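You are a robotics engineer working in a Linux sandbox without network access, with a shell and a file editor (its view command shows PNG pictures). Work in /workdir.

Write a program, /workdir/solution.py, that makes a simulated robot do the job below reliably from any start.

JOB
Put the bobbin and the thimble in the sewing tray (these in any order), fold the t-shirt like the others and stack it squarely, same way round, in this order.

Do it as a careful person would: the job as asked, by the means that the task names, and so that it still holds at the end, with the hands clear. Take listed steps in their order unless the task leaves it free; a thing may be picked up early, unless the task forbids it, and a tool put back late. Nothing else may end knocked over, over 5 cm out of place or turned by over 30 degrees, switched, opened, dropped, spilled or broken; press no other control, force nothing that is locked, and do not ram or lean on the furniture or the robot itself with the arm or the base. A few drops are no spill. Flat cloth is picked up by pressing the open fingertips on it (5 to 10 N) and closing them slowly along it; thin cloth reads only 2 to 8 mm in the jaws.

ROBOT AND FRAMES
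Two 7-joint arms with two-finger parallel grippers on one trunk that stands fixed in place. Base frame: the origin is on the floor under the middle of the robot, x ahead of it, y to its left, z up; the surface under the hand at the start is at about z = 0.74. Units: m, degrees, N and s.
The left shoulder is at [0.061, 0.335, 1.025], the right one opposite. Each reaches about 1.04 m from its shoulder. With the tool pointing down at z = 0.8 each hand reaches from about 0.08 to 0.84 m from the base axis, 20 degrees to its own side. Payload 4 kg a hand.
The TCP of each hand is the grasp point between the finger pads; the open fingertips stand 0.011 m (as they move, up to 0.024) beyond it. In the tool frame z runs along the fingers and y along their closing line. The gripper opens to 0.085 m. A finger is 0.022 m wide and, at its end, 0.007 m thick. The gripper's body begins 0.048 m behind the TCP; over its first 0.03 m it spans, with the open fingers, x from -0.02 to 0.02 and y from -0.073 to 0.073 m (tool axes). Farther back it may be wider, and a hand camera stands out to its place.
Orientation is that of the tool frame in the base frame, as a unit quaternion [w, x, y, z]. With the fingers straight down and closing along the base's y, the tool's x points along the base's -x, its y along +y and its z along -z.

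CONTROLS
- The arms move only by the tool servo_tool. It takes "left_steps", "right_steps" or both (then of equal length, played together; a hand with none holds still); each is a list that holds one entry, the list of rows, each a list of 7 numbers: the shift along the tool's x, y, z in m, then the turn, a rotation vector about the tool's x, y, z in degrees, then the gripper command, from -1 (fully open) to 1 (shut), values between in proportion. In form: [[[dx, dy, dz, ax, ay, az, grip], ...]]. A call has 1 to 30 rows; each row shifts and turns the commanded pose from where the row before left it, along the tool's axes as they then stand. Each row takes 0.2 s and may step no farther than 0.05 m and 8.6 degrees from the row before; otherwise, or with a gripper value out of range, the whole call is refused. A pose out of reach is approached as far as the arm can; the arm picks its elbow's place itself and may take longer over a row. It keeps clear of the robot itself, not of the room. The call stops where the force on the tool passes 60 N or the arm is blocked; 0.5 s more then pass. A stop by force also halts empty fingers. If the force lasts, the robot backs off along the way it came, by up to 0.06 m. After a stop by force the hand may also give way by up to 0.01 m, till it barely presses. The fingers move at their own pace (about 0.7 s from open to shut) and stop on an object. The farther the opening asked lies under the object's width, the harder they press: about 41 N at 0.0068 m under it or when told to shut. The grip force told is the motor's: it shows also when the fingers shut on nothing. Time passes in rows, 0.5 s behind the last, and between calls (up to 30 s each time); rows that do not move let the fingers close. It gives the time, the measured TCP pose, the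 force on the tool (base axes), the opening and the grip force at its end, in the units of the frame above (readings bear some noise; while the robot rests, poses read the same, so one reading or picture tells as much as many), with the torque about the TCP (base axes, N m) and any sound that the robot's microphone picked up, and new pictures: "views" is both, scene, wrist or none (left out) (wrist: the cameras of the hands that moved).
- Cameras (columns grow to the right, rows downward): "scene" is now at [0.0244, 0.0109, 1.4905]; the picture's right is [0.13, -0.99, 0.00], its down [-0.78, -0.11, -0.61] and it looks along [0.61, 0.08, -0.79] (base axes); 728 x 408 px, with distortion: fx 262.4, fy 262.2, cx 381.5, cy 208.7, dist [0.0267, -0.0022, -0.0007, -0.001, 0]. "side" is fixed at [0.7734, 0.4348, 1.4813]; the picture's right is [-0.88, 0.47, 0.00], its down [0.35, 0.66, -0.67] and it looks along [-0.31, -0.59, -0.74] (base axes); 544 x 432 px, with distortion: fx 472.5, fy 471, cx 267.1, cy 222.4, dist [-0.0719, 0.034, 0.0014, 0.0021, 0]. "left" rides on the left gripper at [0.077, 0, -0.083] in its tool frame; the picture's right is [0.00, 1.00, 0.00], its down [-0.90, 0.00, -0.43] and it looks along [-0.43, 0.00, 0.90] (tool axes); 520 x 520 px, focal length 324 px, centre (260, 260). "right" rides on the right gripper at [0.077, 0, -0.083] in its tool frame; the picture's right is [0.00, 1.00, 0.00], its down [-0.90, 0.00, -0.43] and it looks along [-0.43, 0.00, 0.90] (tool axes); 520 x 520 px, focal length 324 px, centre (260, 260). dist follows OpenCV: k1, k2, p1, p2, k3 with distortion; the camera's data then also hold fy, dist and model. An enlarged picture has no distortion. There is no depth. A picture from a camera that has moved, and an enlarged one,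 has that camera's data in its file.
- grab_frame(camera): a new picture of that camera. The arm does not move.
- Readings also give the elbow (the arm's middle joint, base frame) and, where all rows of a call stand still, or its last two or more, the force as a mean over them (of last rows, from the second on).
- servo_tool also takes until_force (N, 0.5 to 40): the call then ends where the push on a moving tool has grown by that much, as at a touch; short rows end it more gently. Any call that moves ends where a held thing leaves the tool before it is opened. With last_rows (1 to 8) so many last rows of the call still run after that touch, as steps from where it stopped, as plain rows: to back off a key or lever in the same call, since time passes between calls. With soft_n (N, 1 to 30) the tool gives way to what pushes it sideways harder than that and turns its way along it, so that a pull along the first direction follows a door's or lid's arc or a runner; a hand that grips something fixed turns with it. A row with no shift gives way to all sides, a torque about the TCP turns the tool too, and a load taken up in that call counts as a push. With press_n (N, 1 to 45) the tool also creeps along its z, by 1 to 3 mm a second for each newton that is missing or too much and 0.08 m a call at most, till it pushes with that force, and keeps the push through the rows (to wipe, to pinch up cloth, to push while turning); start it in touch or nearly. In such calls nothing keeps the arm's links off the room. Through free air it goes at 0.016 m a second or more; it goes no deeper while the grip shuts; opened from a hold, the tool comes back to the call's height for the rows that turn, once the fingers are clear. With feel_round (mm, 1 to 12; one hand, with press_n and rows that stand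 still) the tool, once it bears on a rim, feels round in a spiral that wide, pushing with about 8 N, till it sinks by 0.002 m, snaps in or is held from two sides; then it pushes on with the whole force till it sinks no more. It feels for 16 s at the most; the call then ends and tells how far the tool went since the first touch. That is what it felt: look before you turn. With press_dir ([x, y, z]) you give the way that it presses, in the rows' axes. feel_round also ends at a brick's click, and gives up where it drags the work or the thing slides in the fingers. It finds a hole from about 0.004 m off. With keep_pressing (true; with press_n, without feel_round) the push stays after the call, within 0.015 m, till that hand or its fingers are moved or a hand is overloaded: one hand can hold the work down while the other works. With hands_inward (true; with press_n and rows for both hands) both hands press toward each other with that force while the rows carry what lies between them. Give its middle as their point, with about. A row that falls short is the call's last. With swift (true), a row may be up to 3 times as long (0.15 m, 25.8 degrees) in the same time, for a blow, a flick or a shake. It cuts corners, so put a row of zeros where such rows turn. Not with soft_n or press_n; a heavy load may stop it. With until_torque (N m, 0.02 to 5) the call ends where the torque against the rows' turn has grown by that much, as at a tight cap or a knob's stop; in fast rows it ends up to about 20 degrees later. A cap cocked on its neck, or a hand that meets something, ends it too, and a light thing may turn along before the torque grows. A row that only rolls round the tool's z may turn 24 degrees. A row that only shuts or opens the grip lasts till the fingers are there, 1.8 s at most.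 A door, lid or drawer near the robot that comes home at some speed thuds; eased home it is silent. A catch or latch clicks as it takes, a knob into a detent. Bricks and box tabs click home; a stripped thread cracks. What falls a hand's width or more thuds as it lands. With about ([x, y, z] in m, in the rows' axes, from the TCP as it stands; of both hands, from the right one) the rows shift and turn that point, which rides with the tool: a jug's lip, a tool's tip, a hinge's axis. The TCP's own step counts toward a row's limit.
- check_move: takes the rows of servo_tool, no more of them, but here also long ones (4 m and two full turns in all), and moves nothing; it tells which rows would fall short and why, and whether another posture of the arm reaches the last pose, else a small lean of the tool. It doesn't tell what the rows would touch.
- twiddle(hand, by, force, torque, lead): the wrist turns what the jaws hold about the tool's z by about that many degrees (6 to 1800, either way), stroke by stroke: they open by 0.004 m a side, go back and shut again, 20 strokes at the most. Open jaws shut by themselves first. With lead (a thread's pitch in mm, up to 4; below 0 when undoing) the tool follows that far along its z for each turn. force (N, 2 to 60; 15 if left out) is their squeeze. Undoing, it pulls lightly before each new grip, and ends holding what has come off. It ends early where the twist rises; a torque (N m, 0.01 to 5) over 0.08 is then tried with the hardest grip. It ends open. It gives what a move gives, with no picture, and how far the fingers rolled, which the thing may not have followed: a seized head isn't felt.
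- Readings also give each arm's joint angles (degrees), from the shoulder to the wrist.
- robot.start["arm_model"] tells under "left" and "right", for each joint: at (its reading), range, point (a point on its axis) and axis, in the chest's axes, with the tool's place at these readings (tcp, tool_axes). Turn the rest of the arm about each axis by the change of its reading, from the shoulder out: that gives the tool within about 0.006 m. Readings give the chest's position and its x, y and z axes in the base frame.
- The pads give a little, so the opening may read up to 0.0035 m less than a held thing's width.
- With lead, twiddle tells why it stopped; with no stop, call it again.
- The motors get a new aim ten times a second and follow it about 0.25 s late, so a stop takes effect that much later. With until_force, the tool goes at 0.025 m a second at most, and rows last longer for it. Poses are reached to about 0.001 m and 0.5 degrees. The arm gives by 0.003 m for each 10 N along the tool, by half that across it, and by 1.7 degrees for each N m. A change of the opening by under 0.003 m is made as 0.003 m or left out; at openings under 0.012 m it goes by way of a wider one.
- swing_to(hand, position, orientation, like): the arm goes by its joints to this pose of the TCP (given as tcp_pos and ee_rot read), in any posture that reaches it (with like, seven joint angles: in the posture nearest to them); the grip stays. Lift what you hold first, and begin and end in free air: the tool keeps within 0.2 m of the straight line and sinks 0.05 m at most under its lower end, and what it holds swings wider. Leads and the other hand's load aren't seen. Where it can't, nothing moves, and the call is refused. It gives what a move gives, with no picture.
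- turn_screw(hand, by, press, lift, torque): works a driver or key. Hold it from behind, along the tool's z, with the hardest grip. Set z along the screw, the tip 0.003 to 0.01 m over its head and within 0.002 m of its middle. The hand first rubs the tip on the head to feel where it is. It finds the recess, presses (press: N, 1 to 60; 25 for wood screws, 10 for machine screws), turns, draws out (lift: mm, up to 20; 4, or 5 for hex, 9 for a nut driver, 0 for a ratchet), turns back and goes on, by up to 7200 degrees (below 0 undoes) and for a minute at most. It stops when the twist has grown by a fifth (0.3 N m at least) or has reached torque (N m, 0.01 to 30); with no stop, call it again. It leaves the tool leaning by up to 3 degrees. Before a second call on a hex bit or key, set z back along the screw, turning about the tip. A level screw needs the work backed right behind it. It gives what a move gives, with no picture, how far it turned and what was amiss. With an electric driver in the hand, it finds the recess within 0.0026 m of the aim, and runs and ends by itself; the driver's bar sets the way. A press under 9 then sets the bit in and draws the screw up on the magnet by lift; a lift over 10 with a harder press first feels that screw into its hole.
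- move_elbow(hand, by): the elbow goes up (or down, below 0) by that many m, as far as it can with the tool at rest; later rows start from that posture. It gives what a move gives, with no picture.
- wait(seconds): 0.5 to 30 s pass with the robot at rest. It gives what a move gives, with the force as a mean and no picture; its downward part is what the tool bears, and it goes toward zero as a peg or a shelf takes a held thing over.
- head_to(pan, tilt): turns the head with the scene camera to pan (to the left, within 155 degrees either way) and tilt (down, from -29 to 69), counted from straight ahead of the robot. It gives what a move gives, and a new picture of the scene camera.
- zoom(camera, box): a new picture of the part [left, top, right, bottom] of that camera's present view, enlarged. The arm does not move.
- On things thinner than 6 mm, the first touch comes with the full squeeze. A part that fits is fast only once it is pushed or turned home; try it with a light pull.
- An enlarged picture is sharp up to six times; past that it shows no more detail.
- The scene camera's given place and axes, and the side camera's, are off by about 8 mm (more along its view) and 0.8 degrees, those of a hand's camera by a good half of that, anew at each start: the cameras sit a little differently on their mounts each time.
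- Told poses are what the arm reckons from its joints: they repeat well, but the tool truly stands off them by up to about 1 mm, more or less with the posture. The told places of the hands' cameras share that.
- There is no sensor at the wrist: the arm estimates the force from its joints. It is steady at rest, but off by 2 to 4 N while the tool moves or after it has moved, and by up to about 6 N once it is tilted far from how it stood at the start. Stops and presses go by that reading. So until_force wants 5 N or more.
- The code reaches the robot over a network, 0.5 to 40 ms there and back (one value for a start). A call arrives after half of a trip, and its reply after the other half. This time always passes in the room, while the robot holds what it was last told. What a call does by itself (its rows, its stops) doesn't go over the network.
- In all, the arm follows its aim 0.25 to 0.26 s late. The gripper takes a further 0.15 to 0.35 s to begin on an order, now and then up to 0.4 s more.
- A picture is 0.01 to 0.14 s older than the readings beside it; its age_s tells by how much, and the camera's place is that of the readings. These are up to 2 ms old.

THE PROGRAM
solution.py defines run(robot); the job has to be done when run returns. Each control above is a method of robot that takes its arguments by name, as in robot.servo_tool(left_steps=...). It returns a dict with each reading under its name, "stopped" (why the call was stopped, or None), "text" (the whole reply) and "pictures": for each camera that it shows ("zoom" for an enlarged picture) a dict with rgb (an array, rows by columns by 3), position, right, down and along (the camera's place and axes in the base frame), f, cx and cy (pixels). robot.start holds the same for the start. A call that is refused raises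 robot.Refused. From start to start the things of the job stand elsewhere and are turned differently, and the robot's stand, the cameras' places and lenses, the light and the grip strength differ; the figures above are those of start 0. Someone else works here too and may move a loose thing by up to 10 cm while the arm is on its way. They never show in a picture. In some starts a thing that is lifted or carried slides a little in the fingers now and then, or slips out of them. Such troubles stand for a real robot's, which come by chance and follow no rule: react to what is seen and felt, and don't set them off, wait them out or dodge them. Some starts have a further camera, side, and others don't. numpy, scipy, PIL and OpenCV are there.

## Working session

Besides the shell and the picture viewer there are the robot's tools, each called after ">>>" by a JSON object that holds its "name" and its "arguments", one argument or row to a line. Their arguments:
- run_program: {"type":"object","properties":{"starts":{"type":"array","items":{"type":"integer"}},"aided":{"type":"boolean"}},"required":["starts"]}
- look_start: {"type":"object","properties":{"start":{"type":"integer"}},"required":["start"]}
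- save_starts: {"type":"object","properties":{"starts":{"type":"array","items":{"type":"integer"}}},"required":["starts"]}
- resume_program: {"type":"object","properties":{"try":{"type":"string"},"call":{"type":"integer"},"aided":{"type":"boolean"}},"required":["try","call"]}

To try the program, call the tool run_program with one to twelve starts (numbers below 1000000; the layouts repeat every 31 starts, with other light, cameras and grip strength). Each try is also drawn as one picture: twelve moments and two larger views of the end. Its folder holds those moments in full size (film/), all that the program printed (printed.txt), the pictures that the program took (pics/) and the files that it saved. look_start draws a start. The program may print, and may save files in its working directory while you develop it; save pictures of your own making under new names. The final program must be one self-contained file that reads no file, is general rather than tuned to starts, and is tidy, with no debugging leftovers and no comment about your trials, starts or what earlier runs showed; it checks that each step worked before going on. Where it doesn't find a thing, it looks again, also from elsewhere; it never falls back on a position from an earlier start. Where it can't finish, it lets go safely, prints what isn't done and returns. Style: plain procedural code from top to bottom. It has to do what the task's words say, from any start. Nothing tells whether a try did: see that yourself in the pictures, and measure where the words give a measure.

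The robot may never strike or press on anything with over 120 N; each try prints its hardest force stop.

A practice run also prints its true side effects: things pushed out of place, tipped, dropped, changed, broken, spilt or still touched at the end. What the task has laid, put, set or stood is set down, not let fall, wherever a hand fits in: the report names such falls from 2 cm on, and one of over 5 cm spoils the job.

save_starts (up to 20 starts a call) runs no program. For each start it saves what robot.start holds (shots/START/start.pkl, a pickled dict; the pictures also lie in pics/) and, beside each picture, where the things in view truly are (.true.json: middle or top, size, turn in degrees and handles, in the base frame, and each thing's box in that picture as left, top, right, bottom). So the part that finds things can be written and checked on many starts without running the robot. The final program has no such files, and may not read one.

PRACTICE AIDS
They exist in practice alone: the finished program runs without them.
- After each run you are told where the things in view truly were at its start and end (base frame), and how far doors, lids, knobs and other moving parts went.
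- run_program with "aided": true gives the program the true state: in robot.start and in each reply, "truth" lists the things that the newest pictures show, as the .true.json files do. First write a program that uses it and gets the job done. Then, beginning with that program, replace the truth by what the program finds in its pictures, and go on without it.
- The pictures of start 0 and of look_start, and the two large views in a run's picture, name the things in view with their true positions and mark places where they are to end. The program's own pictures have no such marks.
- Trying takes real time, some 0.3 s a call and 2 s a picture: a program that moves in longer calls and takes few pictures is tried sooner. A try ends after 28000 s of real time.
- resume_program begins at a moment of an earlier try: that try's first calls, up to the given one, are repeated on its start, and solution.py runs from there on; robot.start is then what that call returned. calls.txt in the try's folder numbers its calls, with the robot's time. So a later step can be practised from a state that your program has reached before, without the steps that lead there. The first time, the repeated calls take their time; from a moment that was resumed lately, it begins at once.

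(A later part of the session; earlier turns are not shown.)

```bash
cd /workdir && cat src/e_shirt.py
```

```text
# ---------------------------------------------------------------- seeing the shirt

# The flat shirt's outline in shirt coordinates: across from its middle line, and up from its hem.
HALF_SHIRT = np.array([(0.119, 0), (0.119, 0.205), (0.153, 0.187), (0.2, 0.243), (0.118, 0.295), (0.046, 0.32), (0.02, 0.31)])
SHIRT = np.vstack([HALF_SHIRT, HALF_SHIRT[::-1] * [-1, 1]])
HEM_CORNER, SLEEVE_TIP = HALF_SHIRT[0], HALF_SHIRT[3]
SHIRT_MIDDLE = np.array([0, 0.16])

# A "lie" tells how the shirt lies: where the middle of its hem is, and the direction of its collar.


def placed(points, origin, angle):
    """Shirt coordinates on the table."""
    points = np.asarray(points, float)
    return origin + points[..., :1] * heading(angle - 90) + points[..., 1:2] * heading(angle)


def unplaced(points, origin, angle):
    return (points - origin) @ np.array([heading(angle - 90), heading(angle)]).T


def along_edges(polygon, gap=0.003):
    ends = np.roll(polygon, -1, 0)
    return np.vstack([between(a, b, max(int(norm(b - a) / gap), 1)) for a, b in zip(polygon, ends)])


def shirt_outline(views, near, level, on_pile=False):
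    """The outline of the largest piece of cloth near that place, anticlockwise in steps of 1 mm, or None."""
    grid = grid_round(near, 0.33, 0.001)
    cloth = agreed(views, "cloth", at_height(grid, level)) > 0.5 if views else np.zeros(grid.shape[:2], bool)
    cloth &= on_table(grid, 0.05) > 0
    if not on_pile:
        hidden = True
        for view in views:
            gaps = [box_gap(behind(view, grid, level, height), state["pile"]) for height in (0.005, PILE_HEIGHT)]
            hidden &= (np.minimum(*gaps) < 0.006) | np.isnan(sample(view, "cloth", at_height(grid, level)))
        cloth &= ~hidden
    cloth = cv2.morphologyEx(cloth.astype(np.uint8), cv2.MORPH_OPEN, np.ones((4, 4) if on_pile else (5, 5)))
    outlines = [o for o in cv2.findContours(cloth, cv2.RETR_EXTERNAL, cv2.CHAIN_APPROX_NONE)[0] if cv2.contourArea(o) > 5000]
    if not outlines:
        return None
    columns, rows = max(outlines, key=cv2.contourArea)[:, 0].T
    points = ndimage.gaussian_filter1d(grid[rows, columns], 1.2, axis=0, mode="wrap")
    if cv2.contourArea(points.astype(np.float32), oriented=True) < 0:
        points = points[::-1]
    run = np.r_[0, np.cumsum(norm(np.diff(points, axis=0)))]
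    return np.stack([np.interp(np.arange(0, run[-1], 0.001), run, values) for values in points.T], -1)


def see_shirt(robot, near, angle, distance, level, on_pile=False):
    """Looks at the shirt from both sides of that direction, and from elsewhere if need be. Gives outline and views."""
    for wider in (0.0, 0.1, 0.2):
        views = []
        for side in (-1, 1):
            way = side * heading(angle + 450 * wider)
            views += look(robot, near + (0.03 + wider) * way, distance, angle, -12 * way)
        outline = shirt_outline(views, near, level, on_pile)
        if outline is not None:
            return outline, views
    raise GiveUp("the shirt is not to be seen")


def fit_shape(shape, outline, lie=None):
    """Lays the shape's points on the outline, from the given lie or else from all round. Gives the lie and how far
    each point is from the outline."""
    tree, fits = cKDTree(outline), []
    starts = [lie] if lie else [(outline.mean(0) - placed(shape.mean(0), 0, a), a) for a in np.arange(0.0, 360.0, 30.0)]
    for origin, angle in starts:
        for _ in range(40):
            points = placed(shape, origin, angle)
            misses, nearest = tree.query(points)
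            weights = 1 / (1 + (misses / (2 * np.median(misses) + 0.001)) ** 2)
            a, b = np.average(points, 0, weights), np.average(outline[nearest], 0, weights)
            p, q = points - a, outline[nearest] - b
            change = np.degrees(np.arctan2(weights @ (p[:, 0] * q[:, 1] - p[:, 1] * q[:, 0]), weights @ (p * q).sum(1)))
            origin, angle = placed(origin - a, b, change + 90), angle + change
        fits.append((misses.mean() + cKDTree(points).query(outline[::3])[0].mean(), (origin, wrap(angle)), misses))
    return min(fits, key=lambda fit: fit[0])[1:]


def corners_of(outline, span=18):
    """The outline's outward corners, sharpest first: how far it turns there, its tip and its two edges' directions."""
    back, ahead = np.roll(outline, span, 0) - outline, np.roll(outline, -span, 0) - outline
    turns = wrap(bearing(ahead) - bearing(-back))
    peaks = np.nonzero((turns == ndimage.maximum_filter1d(turns, 2 * span, mode="wrap")) & (turns > 35))[0]
    corners = []
    for i in peaks[np.argsort(-turns[peaks])]:
        edges = [bearing(outline[(i + way * (span + 4)) % len(outline)] - outline[(i + way * 4) % len(outline)]) for way in (-1, 1)]
        corners.append((turns[i], outline[i], edges))
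    return corners


# A "bite" is a place to pinch an edge: the middle between the open fingers, the direction out of the cloth, and the
# opening. The outer finger comes down just beside the cloth.

def bite_at(outline, point, outward, width, deeper=0.0):
    local = unplaced(outline, point, outward)
    near = (abs(local[:, 0]) < 0.005) & (abs(local[:, 1]) < 0.035)
    edge = local[near, 1][np.argsort(abs(local[near, 1]))[:10]].mean() if near.any() else 0.0
    return point + (edge + 0.003 - deeper - width / 2) * heading(outward), outward, width


def corner_bites(outline, corner, width, inset, deeper=0.0):
    """The bites on the two edges of a corner."""
    _, tip, edges = corner
    return [bite_at(outline, tip + inset * heading(edge), edge + way, width, deeper) for edge, way in zip(edges, (90, -90))]


def seen_closer(views, outline, corner):
    """The outline and the corner as the camera nearest to that corner shows them."""
    view = min(views, key=lambda view: norm(view["position"][:2] - corner[1]))
    own = shirt_outline([view], outline.mean(0), 0.003)
    same = [other for other in corners_of(own) if norm(other[1] - corner[1]) < 0.012] if own is not None else []
    return (own, same[0]) if same else (outline, corner)


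# ---------------------------------------------------------------- holding cloth

HOLDING = 0.0012             # the least opening of fingers that have cloth between them


def pinch(robot, hand, where, bite, force=7):
    """Presses the open fingers on the cloth and shuts them; after a miss, again a little farther in."""
    _, outward, width = bite
    for attempt in range(3):
        if attempt:
            width, where = width + 0.005, where - np.r_[0.005 * heading(outward), 0, 0, 0, 0]
            hold_still(robot, {hand: width})
            glide(robot, {hand: [raised(here(hand), 0.015), raised(where, 0.015), where]}, 0.02)
        hold_still(robot, {hand: width}, 2, press_n=force + 2 * attempt)
        hold_still(robot, {hand: 0}, press_n=force + 2 * attempt)
        trace("pinch", hand, here(hand), opening(hand), state["now"][hand + "_grip_force"])  #D
        if opening(hand) >= HOLDING:
            return True
    return False


def taking_keys(bite, first, away, height):
    """The four keys by which one of two hands comes to its bite: the first hand pinches at key 1, the second at
    key 3, and each keeps off in the direction away meanwhile."""
    place, outward, _ = bite
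    yaw, aside = outward + 90, place + 0.05 * away
    if first:
        return [key(place, 0.11, yaw, LOOSE), key(place, height, yaw, PINCH),
                key(place, height + 0.006, yaw, LOOSE), key(place, height + 0.006, yaw, LOOSE)]
    return [key(aside, 0.14, yaw, FREE), key(aside, 0.12, yaw, FREE), key(place, 0.06, yaw, LOOSE), key(place, height, yaw, PINCH)]


def take_cloth(robot, route, bites, force=7, slide=0.0):
    """Sets out on a route that begins with the taking keys, and pinches. Gives its spots, or None after a miss."""
    spots = set_out(robot, route)
    for hand in spots:
        state["grip"][hand] = grip_for(bites[hand][route[3][hand]][2])
    for hand, (first, last) in zip(spots, ((1, 2), (2, 4))):
        where = spots[hand][last - 1]
        lean = norm(where[4:])
        where[:3] += np.r_[0.007 * where[4:] / max(lean, 15), 0.011 * np.sin(np.radians(lean))]
        bite = bites[hand][route[3][hand]]
        beside = np.r_[slide * heading(bite[1]), 0, 0, 0, 0]
        coming = np.array([raised(beside, 0.03), raised(beside, 0.002 if slide else 0.01)])
        legs = {h: np.insert(way, -1, way[-1] + coming * (h == hand), 0) for h, way in stretch_of(spots, first, last).items()}
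        if glide(robot, legs) or not pinch(robot, hand, where, bite, force):
            let_go(robot, spots)
            return None
    return spots


def carry(robot, goals, step=0.03):
    """Moves hands that hold cloth; tells whether all still do at the end."""
    stopped = glide(robot, goals, step)
    trace("carry", stopped, [opening(hand) for hand in goals])  #D
    return not stopped and all(opening(hand) > HOLDING / 2 for hand in goals)


def let_go(robot, hands, onward=None):
    """Opens the fingers a little and leaves by the given spots, or else straight up."""
    hold_still(robot, {hand: 0.02 for hand in hands})
    glide(robot, onward or {hand: [raised(here(hand), max(TABLE_Z + 0.1 - here(hand)[2], 0.02))] for hand in hands}, 0.025)


def leaving_keys(last, aside=(0.0, 0.0)):
    """Back along the fingers, then up."""
    back = drawn_back(last, 0.025)
    return [back, np.r_[back[:2] + aside, TABLE_Z + 0.14, back[3:6], FREE]]


# ---------------------------------------------------------------- laying the shirt flat

GRIPS = np.array([(-0.187, 0.238), (-0.108, 0.011)])      # where a sleeve and the hem below it are held
HANG = 0.385                 # height of the hands from which the shirt just reaches the table


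def choose_lies():
    """Lies that have room for the flat shirt within good reach, the best first."""
    angle = state["table"][0]
    centres = grid_round(state["middle"], 0.45, 0.01).reshape(-1, 2)
    centres = centres[on_table(centres) > 0.15]
    rim, fits = along_edges(SHIRT, 0.015) - SHIRT_MIDDLE, []
    for a in angle + np.arange(55.0, 136.0, 5.0):
        points = placed(rim, centres[:, None], a)
        room = np.minimum.reduce([on_table(points, 0.015), on_table(points, None) - 0.04, clutter_gap(points),
                                  box_gap(points, state["tray"]), box_gap(points, state["pile"])]).min(1)
        start = placed(GRIPS - SHIRT_MIDDLE, centres[:, None], a) + (HANG + 0.04) * heading(a - 90 + T("phi", 10))
        swept = np.minimum.reduce([on_table(start, None) - 0.04, clutter_gap(start) - 0.05, box_gap(start, state["pile"])]).min(1)
        far = [norm(placed(point - SHIRT_MIDDLE, centres, a) - shoulder(hand)) for hand, point in zip(HANDS, (SLEEVE_TIP, HEM_CORNER))]
        cost = 150 * np.maximum(0.015 - room, 0) + 40 * np.maximum(0.03 - room, 0) + 300 * np.maximum(-room, 0) - 60 * np.minimum(swept, 0)
        cost += sum((np.maximum(reach - 0.7, 0) / 0.15) ** 2 for reach in far) + ((a - angle - 100) / 50) ** 2
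        best = cost.argmin()
        fits.append((cost[best], centres[best] - 0.16 * heading(a), a, room[best], swept[best]))
    fits.sort(key=lambda fit: fit[0])
    trace("lies", fits[0])  #D
    return [fit[1:3] for fit in fits[:4]]


def lay_flat(robot, corners, lie):
    """Takes the shirt by two corners {hand: (outline, corner)}, lets it hang out and lays it down toward the robot."""
    tips = np.array([corners[hand][1][1] for hand in HANDS])
    line, middle = bearing(tips[0] - tips[1]), tips.mean(0)
    ends = placed(GRIPS, *lie)
    turned = wrap(bearing(ends[0] - ends[1]) - line)
    far = heading(lie[1] - 90 + T("phi", 10))
    lower = (ends @ far - (ends @ far).min()) * T("tilt", 1.0)
    drag = T("drag", 0.05)
    options, bites = {}, {}
    for i, (hand, side) in enumerate(zip(HANDS, (1, -1))):
        bites[hand] = sorted(corner_bites(*corners[hand], T("w0", 0.02), T("in0", 0.011), T("deep0", 0.0015)), key=lambda bite: abs(wrap(bite[1] - line, 180)))[:1]
        keys = taking_keys(bites[hand][0], i == 0, side * heading(line), 0.004)
        yaw, top = keys[0][3], HANG - lower[i]
        keys[1][4:6] = T("lean0", 0) * heading(bites[hand][0][1] - 90) * (i == 0)
        apart = side * norm(ends[0] - ends[1]) / 2
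        keys += [key(middle + 0.95 * apart * heading(line + turned / 2) - 0.04 * far, 0.19, yaw + turned / 2, LOOSE),
                 key(middle + ends[i] - ends.mean(0), top + 0.03, yaw + turned, FREE),
                 key(ends[i] + (top + drag) * far, top + 0.02, yaw + turned, FREE),
                 key(ends[i] + (top + drag * 0.6) * far, top, yaw + turned, FREE)]
        keys += [key(ends[i] + (max(h - lower[i], 0) + drag * 0.6 * h / HANG) * far, 0.008 + max(h - lower[i], 0), yaw + turned, give)
                 for h, give in ((0.2, LOOSE), (max(lower.max(), 0.03), LOOSE), (0, FIRM))]
        options[hand] = [(0, keys + leaving_keys(keys[-1]))]
    route = plan(options)
    trace_route("lay", route)  #D
    if route[0] >= UNSAFE:
        return False
    spots = take_cloth(robot, route, bites, 7, T("slide", 0.0))
    if spots is None:
        return True
    if carry(robot, stretch_of(spots, 4, 7), 0.04):
        hold_still(robot, {hand: 0 for hand in HANDS}, 3)
        trace_side("hang", lie)  #D
        if carry(robot, stretch_of(spots, 7, 11), 0.026):
            let_go(robot, HANDS, stretch_of(spots, 11))
            return True
    glide(robot, stretch_of(spots, 10, 11), 0.03)
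    let_go(robot, HANDS)
    return True


def spread_shirt(robot):
    """Gets the shirt to lie flat on its front. Gives its lie and outline."""
    lies = choose_lies()
    near = state["heap"]
    outline, views = see_shirt(robot, near, state["table"][0] + 90, 0.3, 0.003)
    for attempt in range(4):
        corners = corners_of(outline)
        pairs = [(a, b) for a, b in itertools.permutations(corners[:5], 2)
                 if (a[1] - b[1]) @ heading(state["table"][0] + 90) > 0 and norm(a[1] - b[1]) > 0.12]
        if not pairs:
            raise GiveUp("the shirt shows no corners to take it by")
        pair = max(pairs, key=lambda pair: pair[0][0] + pair[1][0] - 300 * (pair[0][1] + pair[1][1]) @ heading(state["table"][0]))
        trace_top("heap", views, outline, [c[1] for c in pair], [c[0] for c in corners])  #D
        for lie in lies:
            if lay_flat(robot, {hand: seen_closer(views, outline, corner) for hand, corner in zip(HANDS, pair)}, lie):
                break
        else:
            raise GiveUp("the shirt is out of the arms' safe reach")
        outline, views = see_shirt(robot, placed(SHIRT_MIDDLE, *lie), lie[1], 0.42, 0.003)
        lie, misses = fit_shape(along_edges(SHIRT), outline)
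        trace_top("flat", views, outline, placed(along_edges(SHIRT), *lie), (lie, misses.mean(), misses.max()))  #D
        if misses.mean() < 0.012:
            return lie, outline
        raise GiveUp("not flat")  #D
    raise GiveUp("the shirt would not lie flat")


# ---------------------------------------------------------------- folding

def fold_side(robot, lie, outline, side, layers):
    """Folds one side of the shirt, with its sleeve, onto the back."""
    inward = -side * heading(lie[1] - 90)
    corners = corners_of(outline)
    holds = {"sleeve": (SLEEVE_TIP, T("sum_s", 0.168), 0.01 + layers), "hem": (HEM_CORNER, T("sum_h", 0.145), 0.008)}
    order = list(holds) if heading(lie[1]) @ heading(state["table"][0] + 90) > 0 else list(holds)[::-1]
    options, bites = {}, {}
    for hand, name in zip(HANDS, order):
        point, mirror, low = holds[name]
        flat = placed(point * [side, 1], *lie)
        corner = min(corners, key=lambda c: norm(c[1] - flat) - 0.0002 * c[0])
        if norm(corner[1] - flat) > 0.06:
            return False
        bites[hand], options[hand] = corner_bites(outline, corner, T("w", 0.028), T("inset", 0.013)), []
        for bite in bites[hand]:
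            start = bite[0] + flat - corner[1]
            across, up = unplaced(start, *lie)
            end = placed((side * mirror - across, up), *lie)
            keys = taking_keys(bite, hand == "left", heading(lie[1]) * (1 if name == "sleeve" else -1), 0.004)
            yaw, top, lean = keys[0][3], T("hk", 0.3) * norm(end - start) / 2 + 0.012, -T("lean", 45) * inward
            keys += [key(start, 0.016, yaw, LOOSE), key(start + (end - start) * 0.5, top + 0.004, yaw, LOOSE, 0.4 * lean),
                     key(start + (end - start) * 0.85, top * 0.6 + low, yaw, LOOSE, 0.8 * lean), key(end, low, yaw, FIRM, lean)]
            hinge = abs(heading(bite[1]) @ inward)
            options[hand].append((T("pin_" + name, 3) * (1 - hinge), keys + leaving_keys(keys[-1])))
    route = plan(options)
    trace_route("side", route, bites)  #D
    spots = take_cloth(robot, route, bites)
    if spots is None:
        return False
    done = carry(robot, stretch_of(spots, 4, 8), 0.02)
    let_go(robot, HANDS, stretch_of(spots, 8) if done else None)
    return done


def widths_of(outline, lie, rows):
    """Where the cloth ends on either side, at these distances up from the hem."""
    local = unplaced(outline, *lie)
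    bands = [local[abs(local[:, 1] - row) < 0.005, 0] for row in rows]
    return np.array([(band.min(), band.max()) if len(band) else (0.0, 0.0) for band in bands])


def fold_sides(robot, lie, outline):
    """Folds the flat shirt to a strip. Gives its lie and outline."""
    rim = along_edges(SHIRT)
    for side, layers in ((-1, 0.0), (1, 0.007)):
        fold_side(robot, lie, outline, side, layers)
        outline, views = see_shirt(robot, placed(SHIRT_MIDDLE, *lie), lie[1], 0.4, 0.006)
        rim = rim[side * rim[:, 0] < 0.055]
        lie, misses = fit_shape(rim, outline, lie)
        widths = widths_of(outline, lie, np.arange(0.02, 0.3, 0.045))
        trace_top("side%d" % side, views, outline, placed(rim, *lie), (lie, misses.mean(), widths.T))  #D
    return lie, outline


def stack(robot, lie, outline):
    """Takes the strip by its shoulders and lays it on the pile: hem first, toward the robot, and back over itself."""
    rows = np.arange(0.12, 0.29, 0.01)
    middle = np.polyfit(rows, widths_of(outline, lie, rows).mean(1), 1)
    lie = placed((middle[1], 0), *lie), lie[1] - np.degrees(middle[0])
    centre, angle, size = state["pile"]
    turned = wrap(angle - lie[1] - 180)
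    half, length = T("half", 0.056), 0.295
    options, bites = {}, {}
    for hand, side in zip(HANDS, (1, -1)):
        bite = bite_at(outline, placed((side * half, 0.315), *lie), lie[1] - side * T("splay", 0), T("w2", 0.034), T("deeper", 0.0))
        bites[hand] = [bite]
        keys = taking_keys(bite, hand == "left", side * heading(lie[1] - 90), 0.012)
        yaw, apart = keys[0][3], side * half
        above = placed((0, 0.14), *lie)
        first = centre + T("land", 0.055) * heading(angle)

        def on_pile(along, height, give, lean=0.0):
            return key(centre + along * heading(angle) + apart * heading(angle + 90), PILE_HEIGHT + height, yaw + turned, give, -lean * heading(angle))

        keys += [key(bite[0] - 0.06 * heading(lie[1]), 0.14, yaw, LOOSE), key(above + apart * heading(lie[1] - 90), length + 0.02, yaw, FREE)]
        keys += [key(above + (first - above) * share + apart * heading(lie[1] - 90 + turned * share), length + 0.075, yaw + turned * share, FREE)
                 for share in (0.33, 0.66)]
        land, end = T("land", 0.055), T("end", 0.068)
        keys += [on_pile(land + 0.012, length + 0.025, FREE), on_pile(land - 0.005, length - 0.015, FREE),
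                 on_pile(-0.08, length - land - 0.08, LOOSE), on_pile(0.01, T("arch", 0.105), LOOSE, 15), on_pile(end, 0.028, FIRM, 30)]
        keys += [on_pile(end + T("comb", 0.012), 0.04, LOOSE, 20), on_pile(end, 0.12, FREE)]
        options[hand] = [(0, keys)]
    route = plan(options)
    trace_route("stack", route, bites)  #D
    spots = take_cloth(robot, route, bites, T("force", 8))
    if spots is None:
        return False
    done = carry(robot, stretch_of(spots, 4, 9))
    hold_still(robot, {hand: 0 for hand in HANDS}, 3)
    trace_side("held", None)  #D
    done = done and carry(robot, stretch_of(spots, 9, 13), 0.02)
    let_go(robot, HANDS, stretch_of(spots, 13) if done else None)
    return done
```

```bash
cd /workdir && cat src/b_sight.py src/c_scene.py
```

```text
# ---------------------------------------------------------------- cameras

WOOD = np.array([0.35, 0.24])        # the table's yellow and red tint, to which each camera is balanced


def view_of(reply, camera):
    """A picture with its camera's data, two tints of each pixel and a mask of what the robot leaves in sight."""
    shot = reply["pictures"][camera]
    logs = np.log(cv2.GaussianBlur(shot["rgb"].astype(np.float32), (0, 0), 0.8) + 8)
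    tints = np.stack([logs[..., 1] - logs[..., 2], logs[..., 0] - logs[..., 1]], -1)
    view = {"camera": camera, "rgb": shot["rgb"], "position": np.array(shot["position"], float),
            "axes": np.array([shot["right"], shot["down"], shot["along"]], float).T,
            "lens": np.array([[shot["f"], 0, shot["cx"]], [0, shot.get("fy", shot["f"]), shot["cy"]], [0, 0, 1]], float),
            "dist": np.array(shot.get("dist", np.zeros(5)), float), "bright": logs[..., 1].copy()}
    clear = np.ones(logs.shape[:2], np.uint8)
    if camera in HANDS:
        clear[305:, :150] = clear[305:, 360:] = clear[475:] = 0
    for hand in set(HANDS) - {camera}:
        joints = np.array(reply[hand + "_joint angles"], float)
        middles = np.vstack([balls(hand, joints), chain(hand, joints)[0][:2]])
        depths = (middles - view["position"]) @ view["axes"][:, 2]
        for pixel, depth, radius in zip(project(view, middles), depths, np.r_[np.maximum(RADII, 0.04), 0.06, 0.06]):
            if depth > 0.08:
                cv2.circle(clear, tuple(int(p) for p in pixel), int(shot["f"] * (radius + 0.012) / depth), 0, -1)
    woody = tints[(clear > 0) & (abs(tints - WOOD) < [0.24, 0.2]).all(-1) & (tints.sum(-1) > 0.33)]
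    casts = state["casts"].setdefault(camera, [])
    if len(woody) > 5000:
        casts.append(np.median(woody, 0) - WOOD)
    yellow, red = np.moveaxis(tints - (np.median(casts, 0) if casts else 0), -1, 0).astype(np.float32)
    warmth, bright = yellow + red, view["bright"]
    around = cv2.medianBlur((np.clip(warmth, 0, 1) * 255).astype(np.uint8), 41) / 255
    grey = warmth < np.where(around > 0.1, np.minimum(0.6 * around, 0.36), 0.36)
    glare = (logs[..., 0] > np.log(250)) & (logs[..., 2] < np.log(240)) & (yellow > 0.08) & (yellow < 0.57) & ~grey
    wood = glare | (abs(yellow - WOOD[0]) < 0.22) & (abs(red - WOOD[1]) < 0.17) & (warmth > 0.33)
    cloth = ndimage.binary_dilation(yellow > 0.72, iterations=5, mask=yellow > 0.58).astype(np.uint8)
    cloth = ndimage.binary_fill_holes(cv2.morphologyEx(cloth, cv2.MORPH_CLOSE, np.ones((7, 7))))
    lit = bright > np.median(bright[wood | cloth]) - 0.62
    kinds = {"cloth": cloth, "blue": (yellow < -0.35) & (red < 0), "pink": (red - yellow > 0.36) & (red > 0.2),
             "metal": grey & lit & (yellow > -0.2) & (red < 0.22), "bare": wood & lit}
    low = (kinds["bare"] | cloth).astype(np.uint8)
    kinds["low"] = cv2.erode(cv2.morphologyEx(low, cv2.MORPH_CLOSE, np.ones((4, 4))), np.ones((7, 7)))
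    for name, layer in {"yellow": yellow, "red": red, "bright": bright, **kinds}.items():
        view[name] = np.where(clear > 0, layer, np.nan).astype(np.float32)
    return view


def placement(view, mount=None):
    """The camera's place and axes, put right by what is known of its mount."""
    mount = state["mount"].get(view["camera"], np.zeros(6)) if mount is None else mount
    return view["position"] + view["axes"] @ mount[:3], view["axes"] @ turn(mount[3:])


def project(view, points):
    position, axes = placement(view)
    local = (np.asarray(points, float) - position) @ axes
    x, y = np.moveaxis(np.clip(local[..., :2] / np.maximum(local[..., 2:], 1e-3), -2.5, 2.5), -1, 0)
    k1, k2, p1, p2, k3 = view["dist"]
    r = x * x + y * y
    bent = np.stack([x * k + 2 * p1 * x * y + p2 * (r + 2 * x * x), y * k + p1 * (r + 2 * y * y) + 2 * p2 * x * y], -1)
    return bent * np.diag(view["lens"])[:2] + view["lens"][:2, 2]


def sight_lines(view, pixels):
    """Unit directions through the pixels, in the camera's own axes."""
    flat = cv2.undistortPoints(np.asarray(pixels, float).reshape(-1, 1, 2), view["lens"], view["dist"])[:, 0]
    lines = np.c_[flat, np.ones(len(flat))]
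    return lines / norm(lines)[:, None]


def on_level(view, pixels, height):
    """Where the sight lines through the pixels meet the level that far above the table."""
    position, axes = placement(view)
    lines = sight_lines(view, pixels) @ axes.T
    return (position + lines * ((TABLE_Z + height - position[2]) / np.minimum(lines[:, 2], -1e-3))[:, None])[:, :2]


def sample(view, layer, points):
    """One layer of the view at the pixels that show these points (rows, columns, 3); NaN where none does."""
    pixels = project(view, points).astype(np.float32)
    return cv2.remap(view[layer], pixels[..., 0], pixels[..., 1], cv2.INTER_LINEAR, borderValue=np.nan)


def behind(view, points, height, level):
    """Where the view's sight lines through the points at that height meet the other level."""
    eye = placement(view)[0]
    return eye[:2] + (points - eye[:2]) * (eye[2] - TABLE_Z - level) / (eye[2] - TABLE_Z - height)


def agreed(views, kind, points, unseen=0.0):
    """How far all the views that show each point agree that it is of this kind, from 0 to 1."""
    return np.nan_to_num(np.fmin.reduce([sample(view, kind, points) for view in views]), nan=unseen)


def grid_round(centre, half, cell):
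    steps = np.arange(-half, half + cell / 2, cell)
    return np.asarray(centre)[:2] + np.stack(np.meshgrid(steps, steps, indexing="ij"), -1)


def viewpoint(target, distance, yaw, slant):
    """The spot from which a hand's camera has the target in the part of its picture that the fingers leave free.
    The line of sight slants as a lean does."""
    lean = slant - 11 * heading(yaw)
    sight = np.array([-0.077, 0, 0.083 + TIP]) - distance * np.array([-0.19, 0, 0.98])
    return np.array([*(at_height(target, 0.0) + tool_axes(yaw, lean) @ sight), yaw, *lean])


def look(robot, target, distance, yaw=None, slant=(0.0, 0.0), hand=None):
    """A list with a hand's picture of the target, as nearly as asked as is safe, or an empty one. The picture's
    columns run along the yaw."""
    hand = hand or state["eye"]
    other = HANDS[1 - HANDS.index(hand)]
    middle = middle_yaw(hand, target)
    yaws = [middle, middle + 60] if yaw is None else [middle + wrap(yaw - middle, 180), middle + wrap(yaw - middle + 90, 180) * 0.5]
    options = []
    for yaw, size, way in [(yaws[0], 0, 0)] + list(itertools.product(yaws, (8, 16, 26, 38), range(0, 360, 45))):
        where = viewpoint(target, distance, yaw, np.asarray(slant) + size * heading(middle + 180 + way))
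        joints = {hand: elbow_up(hand, where), other: state["rest"][other][1]}
        margin = safety({hand: where[None, None]}, joints)[0].min()
        options.append((size + 14 * (yaw != yaws[0]) + 10 * max(1.5 - margin, 0) + UNSAFE * (margin < 0), where, joints[hand]))
        if options[-1][0] == size < 20:
            break
    cost, where, joints = min(options, key=lambda option: option[0])
    if cost >= UNSAFE:
        return []
    travel(robot, {hand: (where, joints)})
    return [view_of(hold_still(robot, {hand: 0.085}, views="wrist"), hand)]


def calibrate(views):
    """Finds how the cameras truly sit on their mounts, so that the sight lines to the same marks meet."""
    sift, marks = cv2.SIFT_create(1500, contrastThreshold=0.012), []
    for view in views:
        grey = cv2.cvtColor(view["rgb"], cv2.COLOR_RGB2GRAY)
        points, looks = sift.detectAndCompute(cv2.GaussianBlur(grey, (0, 0), 0.7), np.isfinite(view["bright"]).astype(np.uint8))
        marks.append((sight_lines(view, np.array([p.pt for p in points]) - 0.25), looks))
    pairs = []
    for i in range(len(views)):
        for j in range(i):
            found = cv2.BFMatcher().knnMatch(marks[i][1], marks[j][1], k=2)
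            a, b = np.array([(m.queryIdx, m.trainIdx) for m, n in found if m.distance < 0.8 * n.distance] + [(0, 0)]).T
            pairs.append([views[i], marks[i][0][a], views[j], marks[j][0][b]])
    cameras = sorted({view["camera"] for view in views})
    doubt = np.array([0.005] * 3 + [0.008] * 3)

    def meeting(mounts, one, a, two, b):
        mounts = dict(zip(cameras, mounts.reshape(-1, 6) * doubt))
        (p, first), (q, second) = placement(one, mounts[one["camera"]]), placement(two, mounts[two["camera"]])
        a, b = a @ first.T, b @ second.T
        across = np.cross(a, b)
        size = np.maximum(norm(across), 1e-6)
        return across @ (q - p) / size, p[2] + a[:, 2] * (np.cross(q - p, b) * across).sum(1) / size ** 2 - TABLE_Z

    mounts = np.zeros(6 * len(cameras))
    for limit in (0.02, 0.005, 0.002):
        kept = []
        for one, a, two, b in pairs:
            gap, height = meeting(mounts, one, a, two, b)
            good = (abs(gap) < limit) & (height > -0.005 - limit) & (height < 0.12)
            kept.append((one, a[good], two, b[good]))
        mounts = least_squares(lambda m: np.concatenate([meeting(m, *pair)[0] * 4 / limit for pair in kept] + [m]),
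                               mounts, loss="soft_l1").x
    state["mount"].update(zip(cameras, mounts.reshape(-1, 6) * doubt))


# ---------------------------------------------------------------- the table and what is on it

TRAY_HEIGHT = 0.028
PILE_HEIGHT = 0.04


def find_table(views):
    """Finds the table's direction, the walls that stand at its edges and its front edge."""
    grid = grid_round(state["middle"], 0.85, 0.004)
    points = at_height(grid, 0.0)
    edges, outward, warmths = [], [], []
    for view in views:
        warmth = np.clip(sample(view, "yellow", points) + sample(view, "red", points), 0.1, 0.62)
        slope = np.nan_to_num(-np.stack(np.gradient(cv2.GaussianBlur(warmth, (0, 0), 1.5)), -1))
        edge = (norm(slope) > 0.04) & (norm(grid - view["position"][:2]) < 2.2 * (view["position"][2] - TABLE_Z))
        edge &= norm(slope) > 0.85 * ndimage.maximum_filter(norm(slope), 3)
        edges.append(grid[edge])
        outward.append(bearing(slope[edge]))
        warmths.append(warmth)
    edges, outward = np.vstack(edges), np.concatenate(outward)
    warm = cv2.erode(np.nan_to_num(np.fmin.reduce(warmths)), np.ones((7, 7))) > 0.48
    wood = max(blobs(warm & (norm(grid - state["middle"]) < 0.5), grid), key=len)[::5]

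    def wall_toward(angle):
        """The longest straight border between wood and grey with no wood beyond it: its length and its offset."""
        offsets = edges[abs(wrap(outward - angle)) < 15] @ heading(angle)
        offsets = offsets[offsets > np.percentile(wood @ heading(angle), 98) - 0.01]
        if len(offsets) < 20:
            return 0, 0.0
        counts = np.exp(-((offsets[::5, None] - offsets) / 0.007) ** 2).sum(1)
        return counts.max(), np.median(offsets[abs(offsets - offsets[::5][counts.argmax()]) < 0.01])

    fits = []
    for angle in state["table"][0] + np.arange(-4, 4, 0.2) if state["walls"] else bearing(state["middle"]) + np.arange(-50, 50, 0.5):
        back, side = (*wall_toward(angle), angle), max((*wall_toward(angle + more), angle + more) for more in (-90, 90))
        fits.append((np.sqrt(back[0]) + np.sqrt(side[0]), back, side))
    angle = max(fits)[1][2]
    walls = [(-heading(toward), -offset) for length, offset, toward in max(fits)[1:] if length > 25]
    for normal, offset in state["walls"]:
        if not any(normal @ found[0] > 0.9 for found in walls):
            walls.append((normal, offset + 0.025))
    state["walls"] = sorted(walls, key=lambda wall: wall[0] @ heading(angle))
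    if not walls or state["walls"][0][0] @ heading(angle) > -0.9:
        raise GiveUp("the table's far edge is not to be seen")

    depths = -state["walls"][0][1] - np.arange(0.4, 0.9, 0.002)
    across = state["middle"] @ heading(angle + 90) + np.arange(-0.5, 0.5, 0.005)
    strip = depths[:, None, None] * heading(angle) + across[:, None] * heading(angle + 90)
    steps = []
    for view in views:
        colour = np.stack([sample(view, layer, at_height(strip, 0.0)) for layer in ("bright", "yellow", "red")], -1)
        step = np.minimum(norm((np.roll(colour, 3, 0) - np.roll(colour, -3, 0)) * [1, 2, 2]), 0.25)
        steps.append(step * np.roll(sample(view, "bare", at_height(strip, 0.0)), 4, 0))
    steps = np.where(on_table(strip, None) > 0, steps, np.nan)
    score = np.nansum(steps, (0, 2)) / (np.isfinite(steps).sum((0, 2)) + 40)
    state["table"] = angle, depths[5:-5][score[5:-5].argmax()]


def blobs(mask, grid):
    """The pieces of a mask over a grid, each as its points."""
    labels, count = ndimage.label(mask)
    return [grid[box][labels[box] == i + 1] for i, box in enumerate(ndimage.find_objects(labels))]


def find_work(views):
    """The middle of the cloth on the table, roughly."""
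    grid = grid_round((0.6, 0.0), 0.9, 0.005)
    cloth = cv2.erode(agreed(views, "cloth", at_height(grid, 0.02)), np.ones((7, 7))) > 0.5
    pieces = [piece for piece in blobs(cloth, grid) if len(piece) > 120]
    return np.vstack(pieces).mean(0) if pieces else None


def on_table(points, front=0.0):
    """How far inside the walls the points lie and, unless front is None, inside the front edge moved out by that."""
    gaps = [points @ normal - offset for normal, offset in state["walls"]]
    if front is not None:
        gaps.append(points @ heading(state["table"][0]) - state["table"][1] + front)
    return np.min(gaps, 0)


# A "box" is a rectangle on the table: its middle, the direction of its length, and its length and width.

def box_gap(points, box):
    """How far the points lie outside the box; below 0 inside it."""
    centre, angle, size = box
    beyond = abs((points - centre) @ np.array([heading(angle), heading(angle + 90)]).T) - np.asarray(size) / 2
    return norm(np.maximum(beyond, 0)) + np.minimum(beyond.max(-1), 0)


def find_tray(views, near, within):
    """The box of the tray's rim, or None."""
    grid = grid_round(near, within, 0.002)
    blue = ndimage.binary_closing(agreed(views, "blue", at_height(grid, TRAY_HEIGHT)) > 0.5, iterations=2)
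    pieces = [piece for piece in blobs(ndimage.binary_fill_holes(blue), grid) if 2000 < len(piece) < 5000]
    if not pieces:
        return None
    centre, size, angle = cv2.minAreaRect(min(pieces, key=lambda piece: norm(piece.mean(0) - near)).astype(np.float32))
    return np.array(centre), angle + 90 * (size[1] > size[0]), np.sort(size)[::-1]


def find_pile(views, near, within):
    """The box of the top shirt of the pile, lengthwise toward its collar, or None."""
    grid = grid_round(near, within, 0.002)
    prints = [piece.mean(0) for piece in blobs(agreed(views, "pink", at_height(grid, PILE_HEIGHT - 0.004)) > 0.5, grid) if len(piece) > 220]
    round_it = 0.05 * heading(np.arange(0, 360, 5.0))[None]
    prints = [place for place in prints if agreed(views, "cloth", at_height(place + round_it, PILE_HEIGHT - 0.004)).mean() > 0.8]
    if not prints:
        return None
    centre = flower = min(prints, key=lambda place: norm(place - near))
    out, across = np.arange(0.06, 0.125, 0.001), np.arange(-0.06, 0.061, 0.003)

    def border(angle):
        """How sharply the cloth ends in that direction, and where."""
        strip = centre + out[:, None, None] * heading(angle) + across[:, None] * heading(angle + 90)
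        share = agreed(views, "cloth", at_height(strip, PILE_HEIGHT - 0.01)).mean(1)
        drop = -np.gradient(ndimage.gaussian_filter1d(share, 2.0))
        return drop.max(), out[drop.argmax()]

    for _ in range(2):
        borders = np.array([border(angle) for angle in range(360)]).reshape(4, 90, 2)
        angle = int(ndimage.gaussian_filter1d(borders[..., 0].sum(0), 2.0, mode="wrap").argmax())
        reaches = borders[:, angle, 1]
        centre = centre + reaches @ heading(angle + np.arange(0, 360, 90)) / 2
    sizes = reaches + np.roll(reaches, 2)

    # The collar's seams show as fine lines on one side of the print.
    seams = np.zeros(4)
    for side, view in itertools.product(range(4), views):
        ring = flower + np.arange(0.039, 0.06, 0.001)[:, None, None] * heading(angle + 90 * side + np.arange(-25, 25, 1.0))
        shade = cv2.GaussianBlur(sample(view, "bright", at_height(ring, PILE_HEIGHT - 0.004)), (0, 0), 4, sigmaY=1)
        seams[side] += np.nan_to_num(abs(np.diff(shade, 2, axis=0)).mean(), nan=0.002)
    side = int(seams.argmax())
    trace("pile", centre, angle + 90 * side, sizes, seams * 1000 / len(views), flower - centre)  #D
    return centre, wrap(angle + 90.0 * side), np.array([sizes[side], sizes[side - 1]])


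def map_clutter(views):
    """Maps what else stands on the table: a thing can only be where no picture shows the table through it."""
    cell = 0.01
    grid = grid_round(state["middle"], 0.8, cell)
    solid, heights = (on_table(grid) > 0.025) & (box_gap(grid, state["tray"]) > 0.02) & (box_gap(grid, state["pile"]) > 0.02), np.zeros(grid.shape[:2])
    for level in np.arange(0.0, 0.32, cell):
        solid &= np.nan_to_num(np.fmax.reduce([sample(view, "low", at_height(grid, level)) for view in views])) < 0.5
        if level == 0:
            labels = ndimage.label(ndimage.binary_dilation(solid))[0]
            solid &= np.bincount(labels[solid], minlength=labels.max() + 1)[labels] > 30
        heights[solid] = level + cell
    state["heights"] = grid, heights
    mark_obstacles()


def mark_obstacles():
    """Turns the clutter, the tray and the pile into distances for the arms to keep."""
    grid, heights = state["heights"]
    cell = grid[1, 0, 0] - grid[0, 0, 0]
    heights = np.maximum.reduce([heights, TRAY_HEIGHT * (box_gap(grid, state["tray"]) < 0), PILE_HEIGHT * (box_gap(grid, state["pile"]) < 0)])
    empty = np.arange(0.0, 0.6, cell) >= heights[..., None]
    distances = ndimage.distance_transform_edt(empty) - ndimage.distance_transform_edt(~empty) - np.where(empty, 0.3, -0.7)
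    state["clutter"] = at_height(grid[0, 0], 0.0), cell, distances * cell


def clutter_gap(points):
    """How far the points on the table lie from the clutter."""
    grid, heights = state["heights"]
    cell = grid[1, 0, 0] - grid[0, 0, 0]
    distances = ndimage.distance_transform_edt(heights == 0) * cell - cell / 2
    return ndimage.map_coordinates(distances, np.moveaxis((points - grid[0, 0]) / cell, -1, 0), order=1, mode="nearest")


def choose_rests():
    """Gives each hand a place to wait, near the robot and away from the work."""
    state["rest"] = {}
    for hand, side in zip(HANDS, (1, -1)):
        options = []
        for outward, height in itertools.product((20, 5, -10, -25, -40), (0.28, 0.34)):
            place = shoulder(hand) + 0.34 * heading(state["table"][0] + side * outward)
            where = spot(place, height, middle_yaw(hand, place))
            joints = elbow_up(hand, where)
            options.append((min(safety({hand: where[None, None]}, {hand: joints})[0].min(), 1.5), where, joints))
        state["rest"][hand] = max(options, key=lambda option: option[0])[1:]


def survey(robot):
    """Looks the table over with all cameras. Finds its edges, the tray, the pile and the clutter; gives the views."""
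    views = [view_of(robot.start, camera) for camera in ("scene",) + HANDS]
    for pan in (0, -35, 35, -70, 70, None):
        state["middle"] = find_work(views)
        if state["middle"] is not None:
            break
        if pan is None:
            raise GiveUp("no shirts are to be seen")
        views.append(view_of(note(robot.head_to(pan=pan, tilt=50)), "scene"))
    find_table(views)
    choose_rests()
    middle, (angle, front) = state["middle"], state["table"]
    state["eye"] = eye = min(HANDS, key=lambda hand: norm(middle - shoulder(hand)))
    other = HANDS[1 - HANDS.index(eye)]
    ahead = heading(angle)
    roomy = max((heading(angle + 90), heading(angle - 90)), key=lambda way: on_table(middle + 0.5 * way))
    edge = middle - ahead * (middle @ ahead - front)
    far, views = [view for view in views if view["camera"] == "scene"], []
    for hand, depth, aside, distance, turned, slant in (
            (other, 0.2, 0.38, 0.42, 0, 0), (other, 0.52, 0.38, 0.44, 0, 20), (other, 0.27, 0.25, 0.38, 75, 0),
            (eye, 0.17, 0.0, 0.42, 0, 0), (eye, 0.52, 0.0, 0.44, 0, 20), (eye, 0.25, 0.17, 0.4, 80, 0), (eye, 0.28, -0.05, 0.34, -60, 5)):
        views += look(robot, edge + depth * ahead + aside * roomy, distance, angle + turned, slant * ahead, hand)
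        if aside == 0 and depth < 0.2:
            far.append(view_of(robot.grab_frame(camera="scene") | {k: state["now"][k] for k in ("left_joint angles", "right_joint angles")}, "scene"))
    calibrate(views)
    find_table(views)
    state["doubt"] = 0.005
    state["tray"], state["pile"] = find_tray(views, middle, 0.7), find_pile(views, middle, 0.4)
    for name, finder in (("tray", find_tray), ("pile", find_pile)):
        rough = state[name] or finder(far, middle, 0.7)
        if rough and not state[name]:
            state[name] = finder(look(robot, rough[0], 0.35) or far, rough[0], 0.2)
        if not state[name]:
            raise GiveUp("the %s is not to be found" % name)
    map_clutter(views + far)
    choose_rests()
    trace_survey(views + far)  #D
    return views
```

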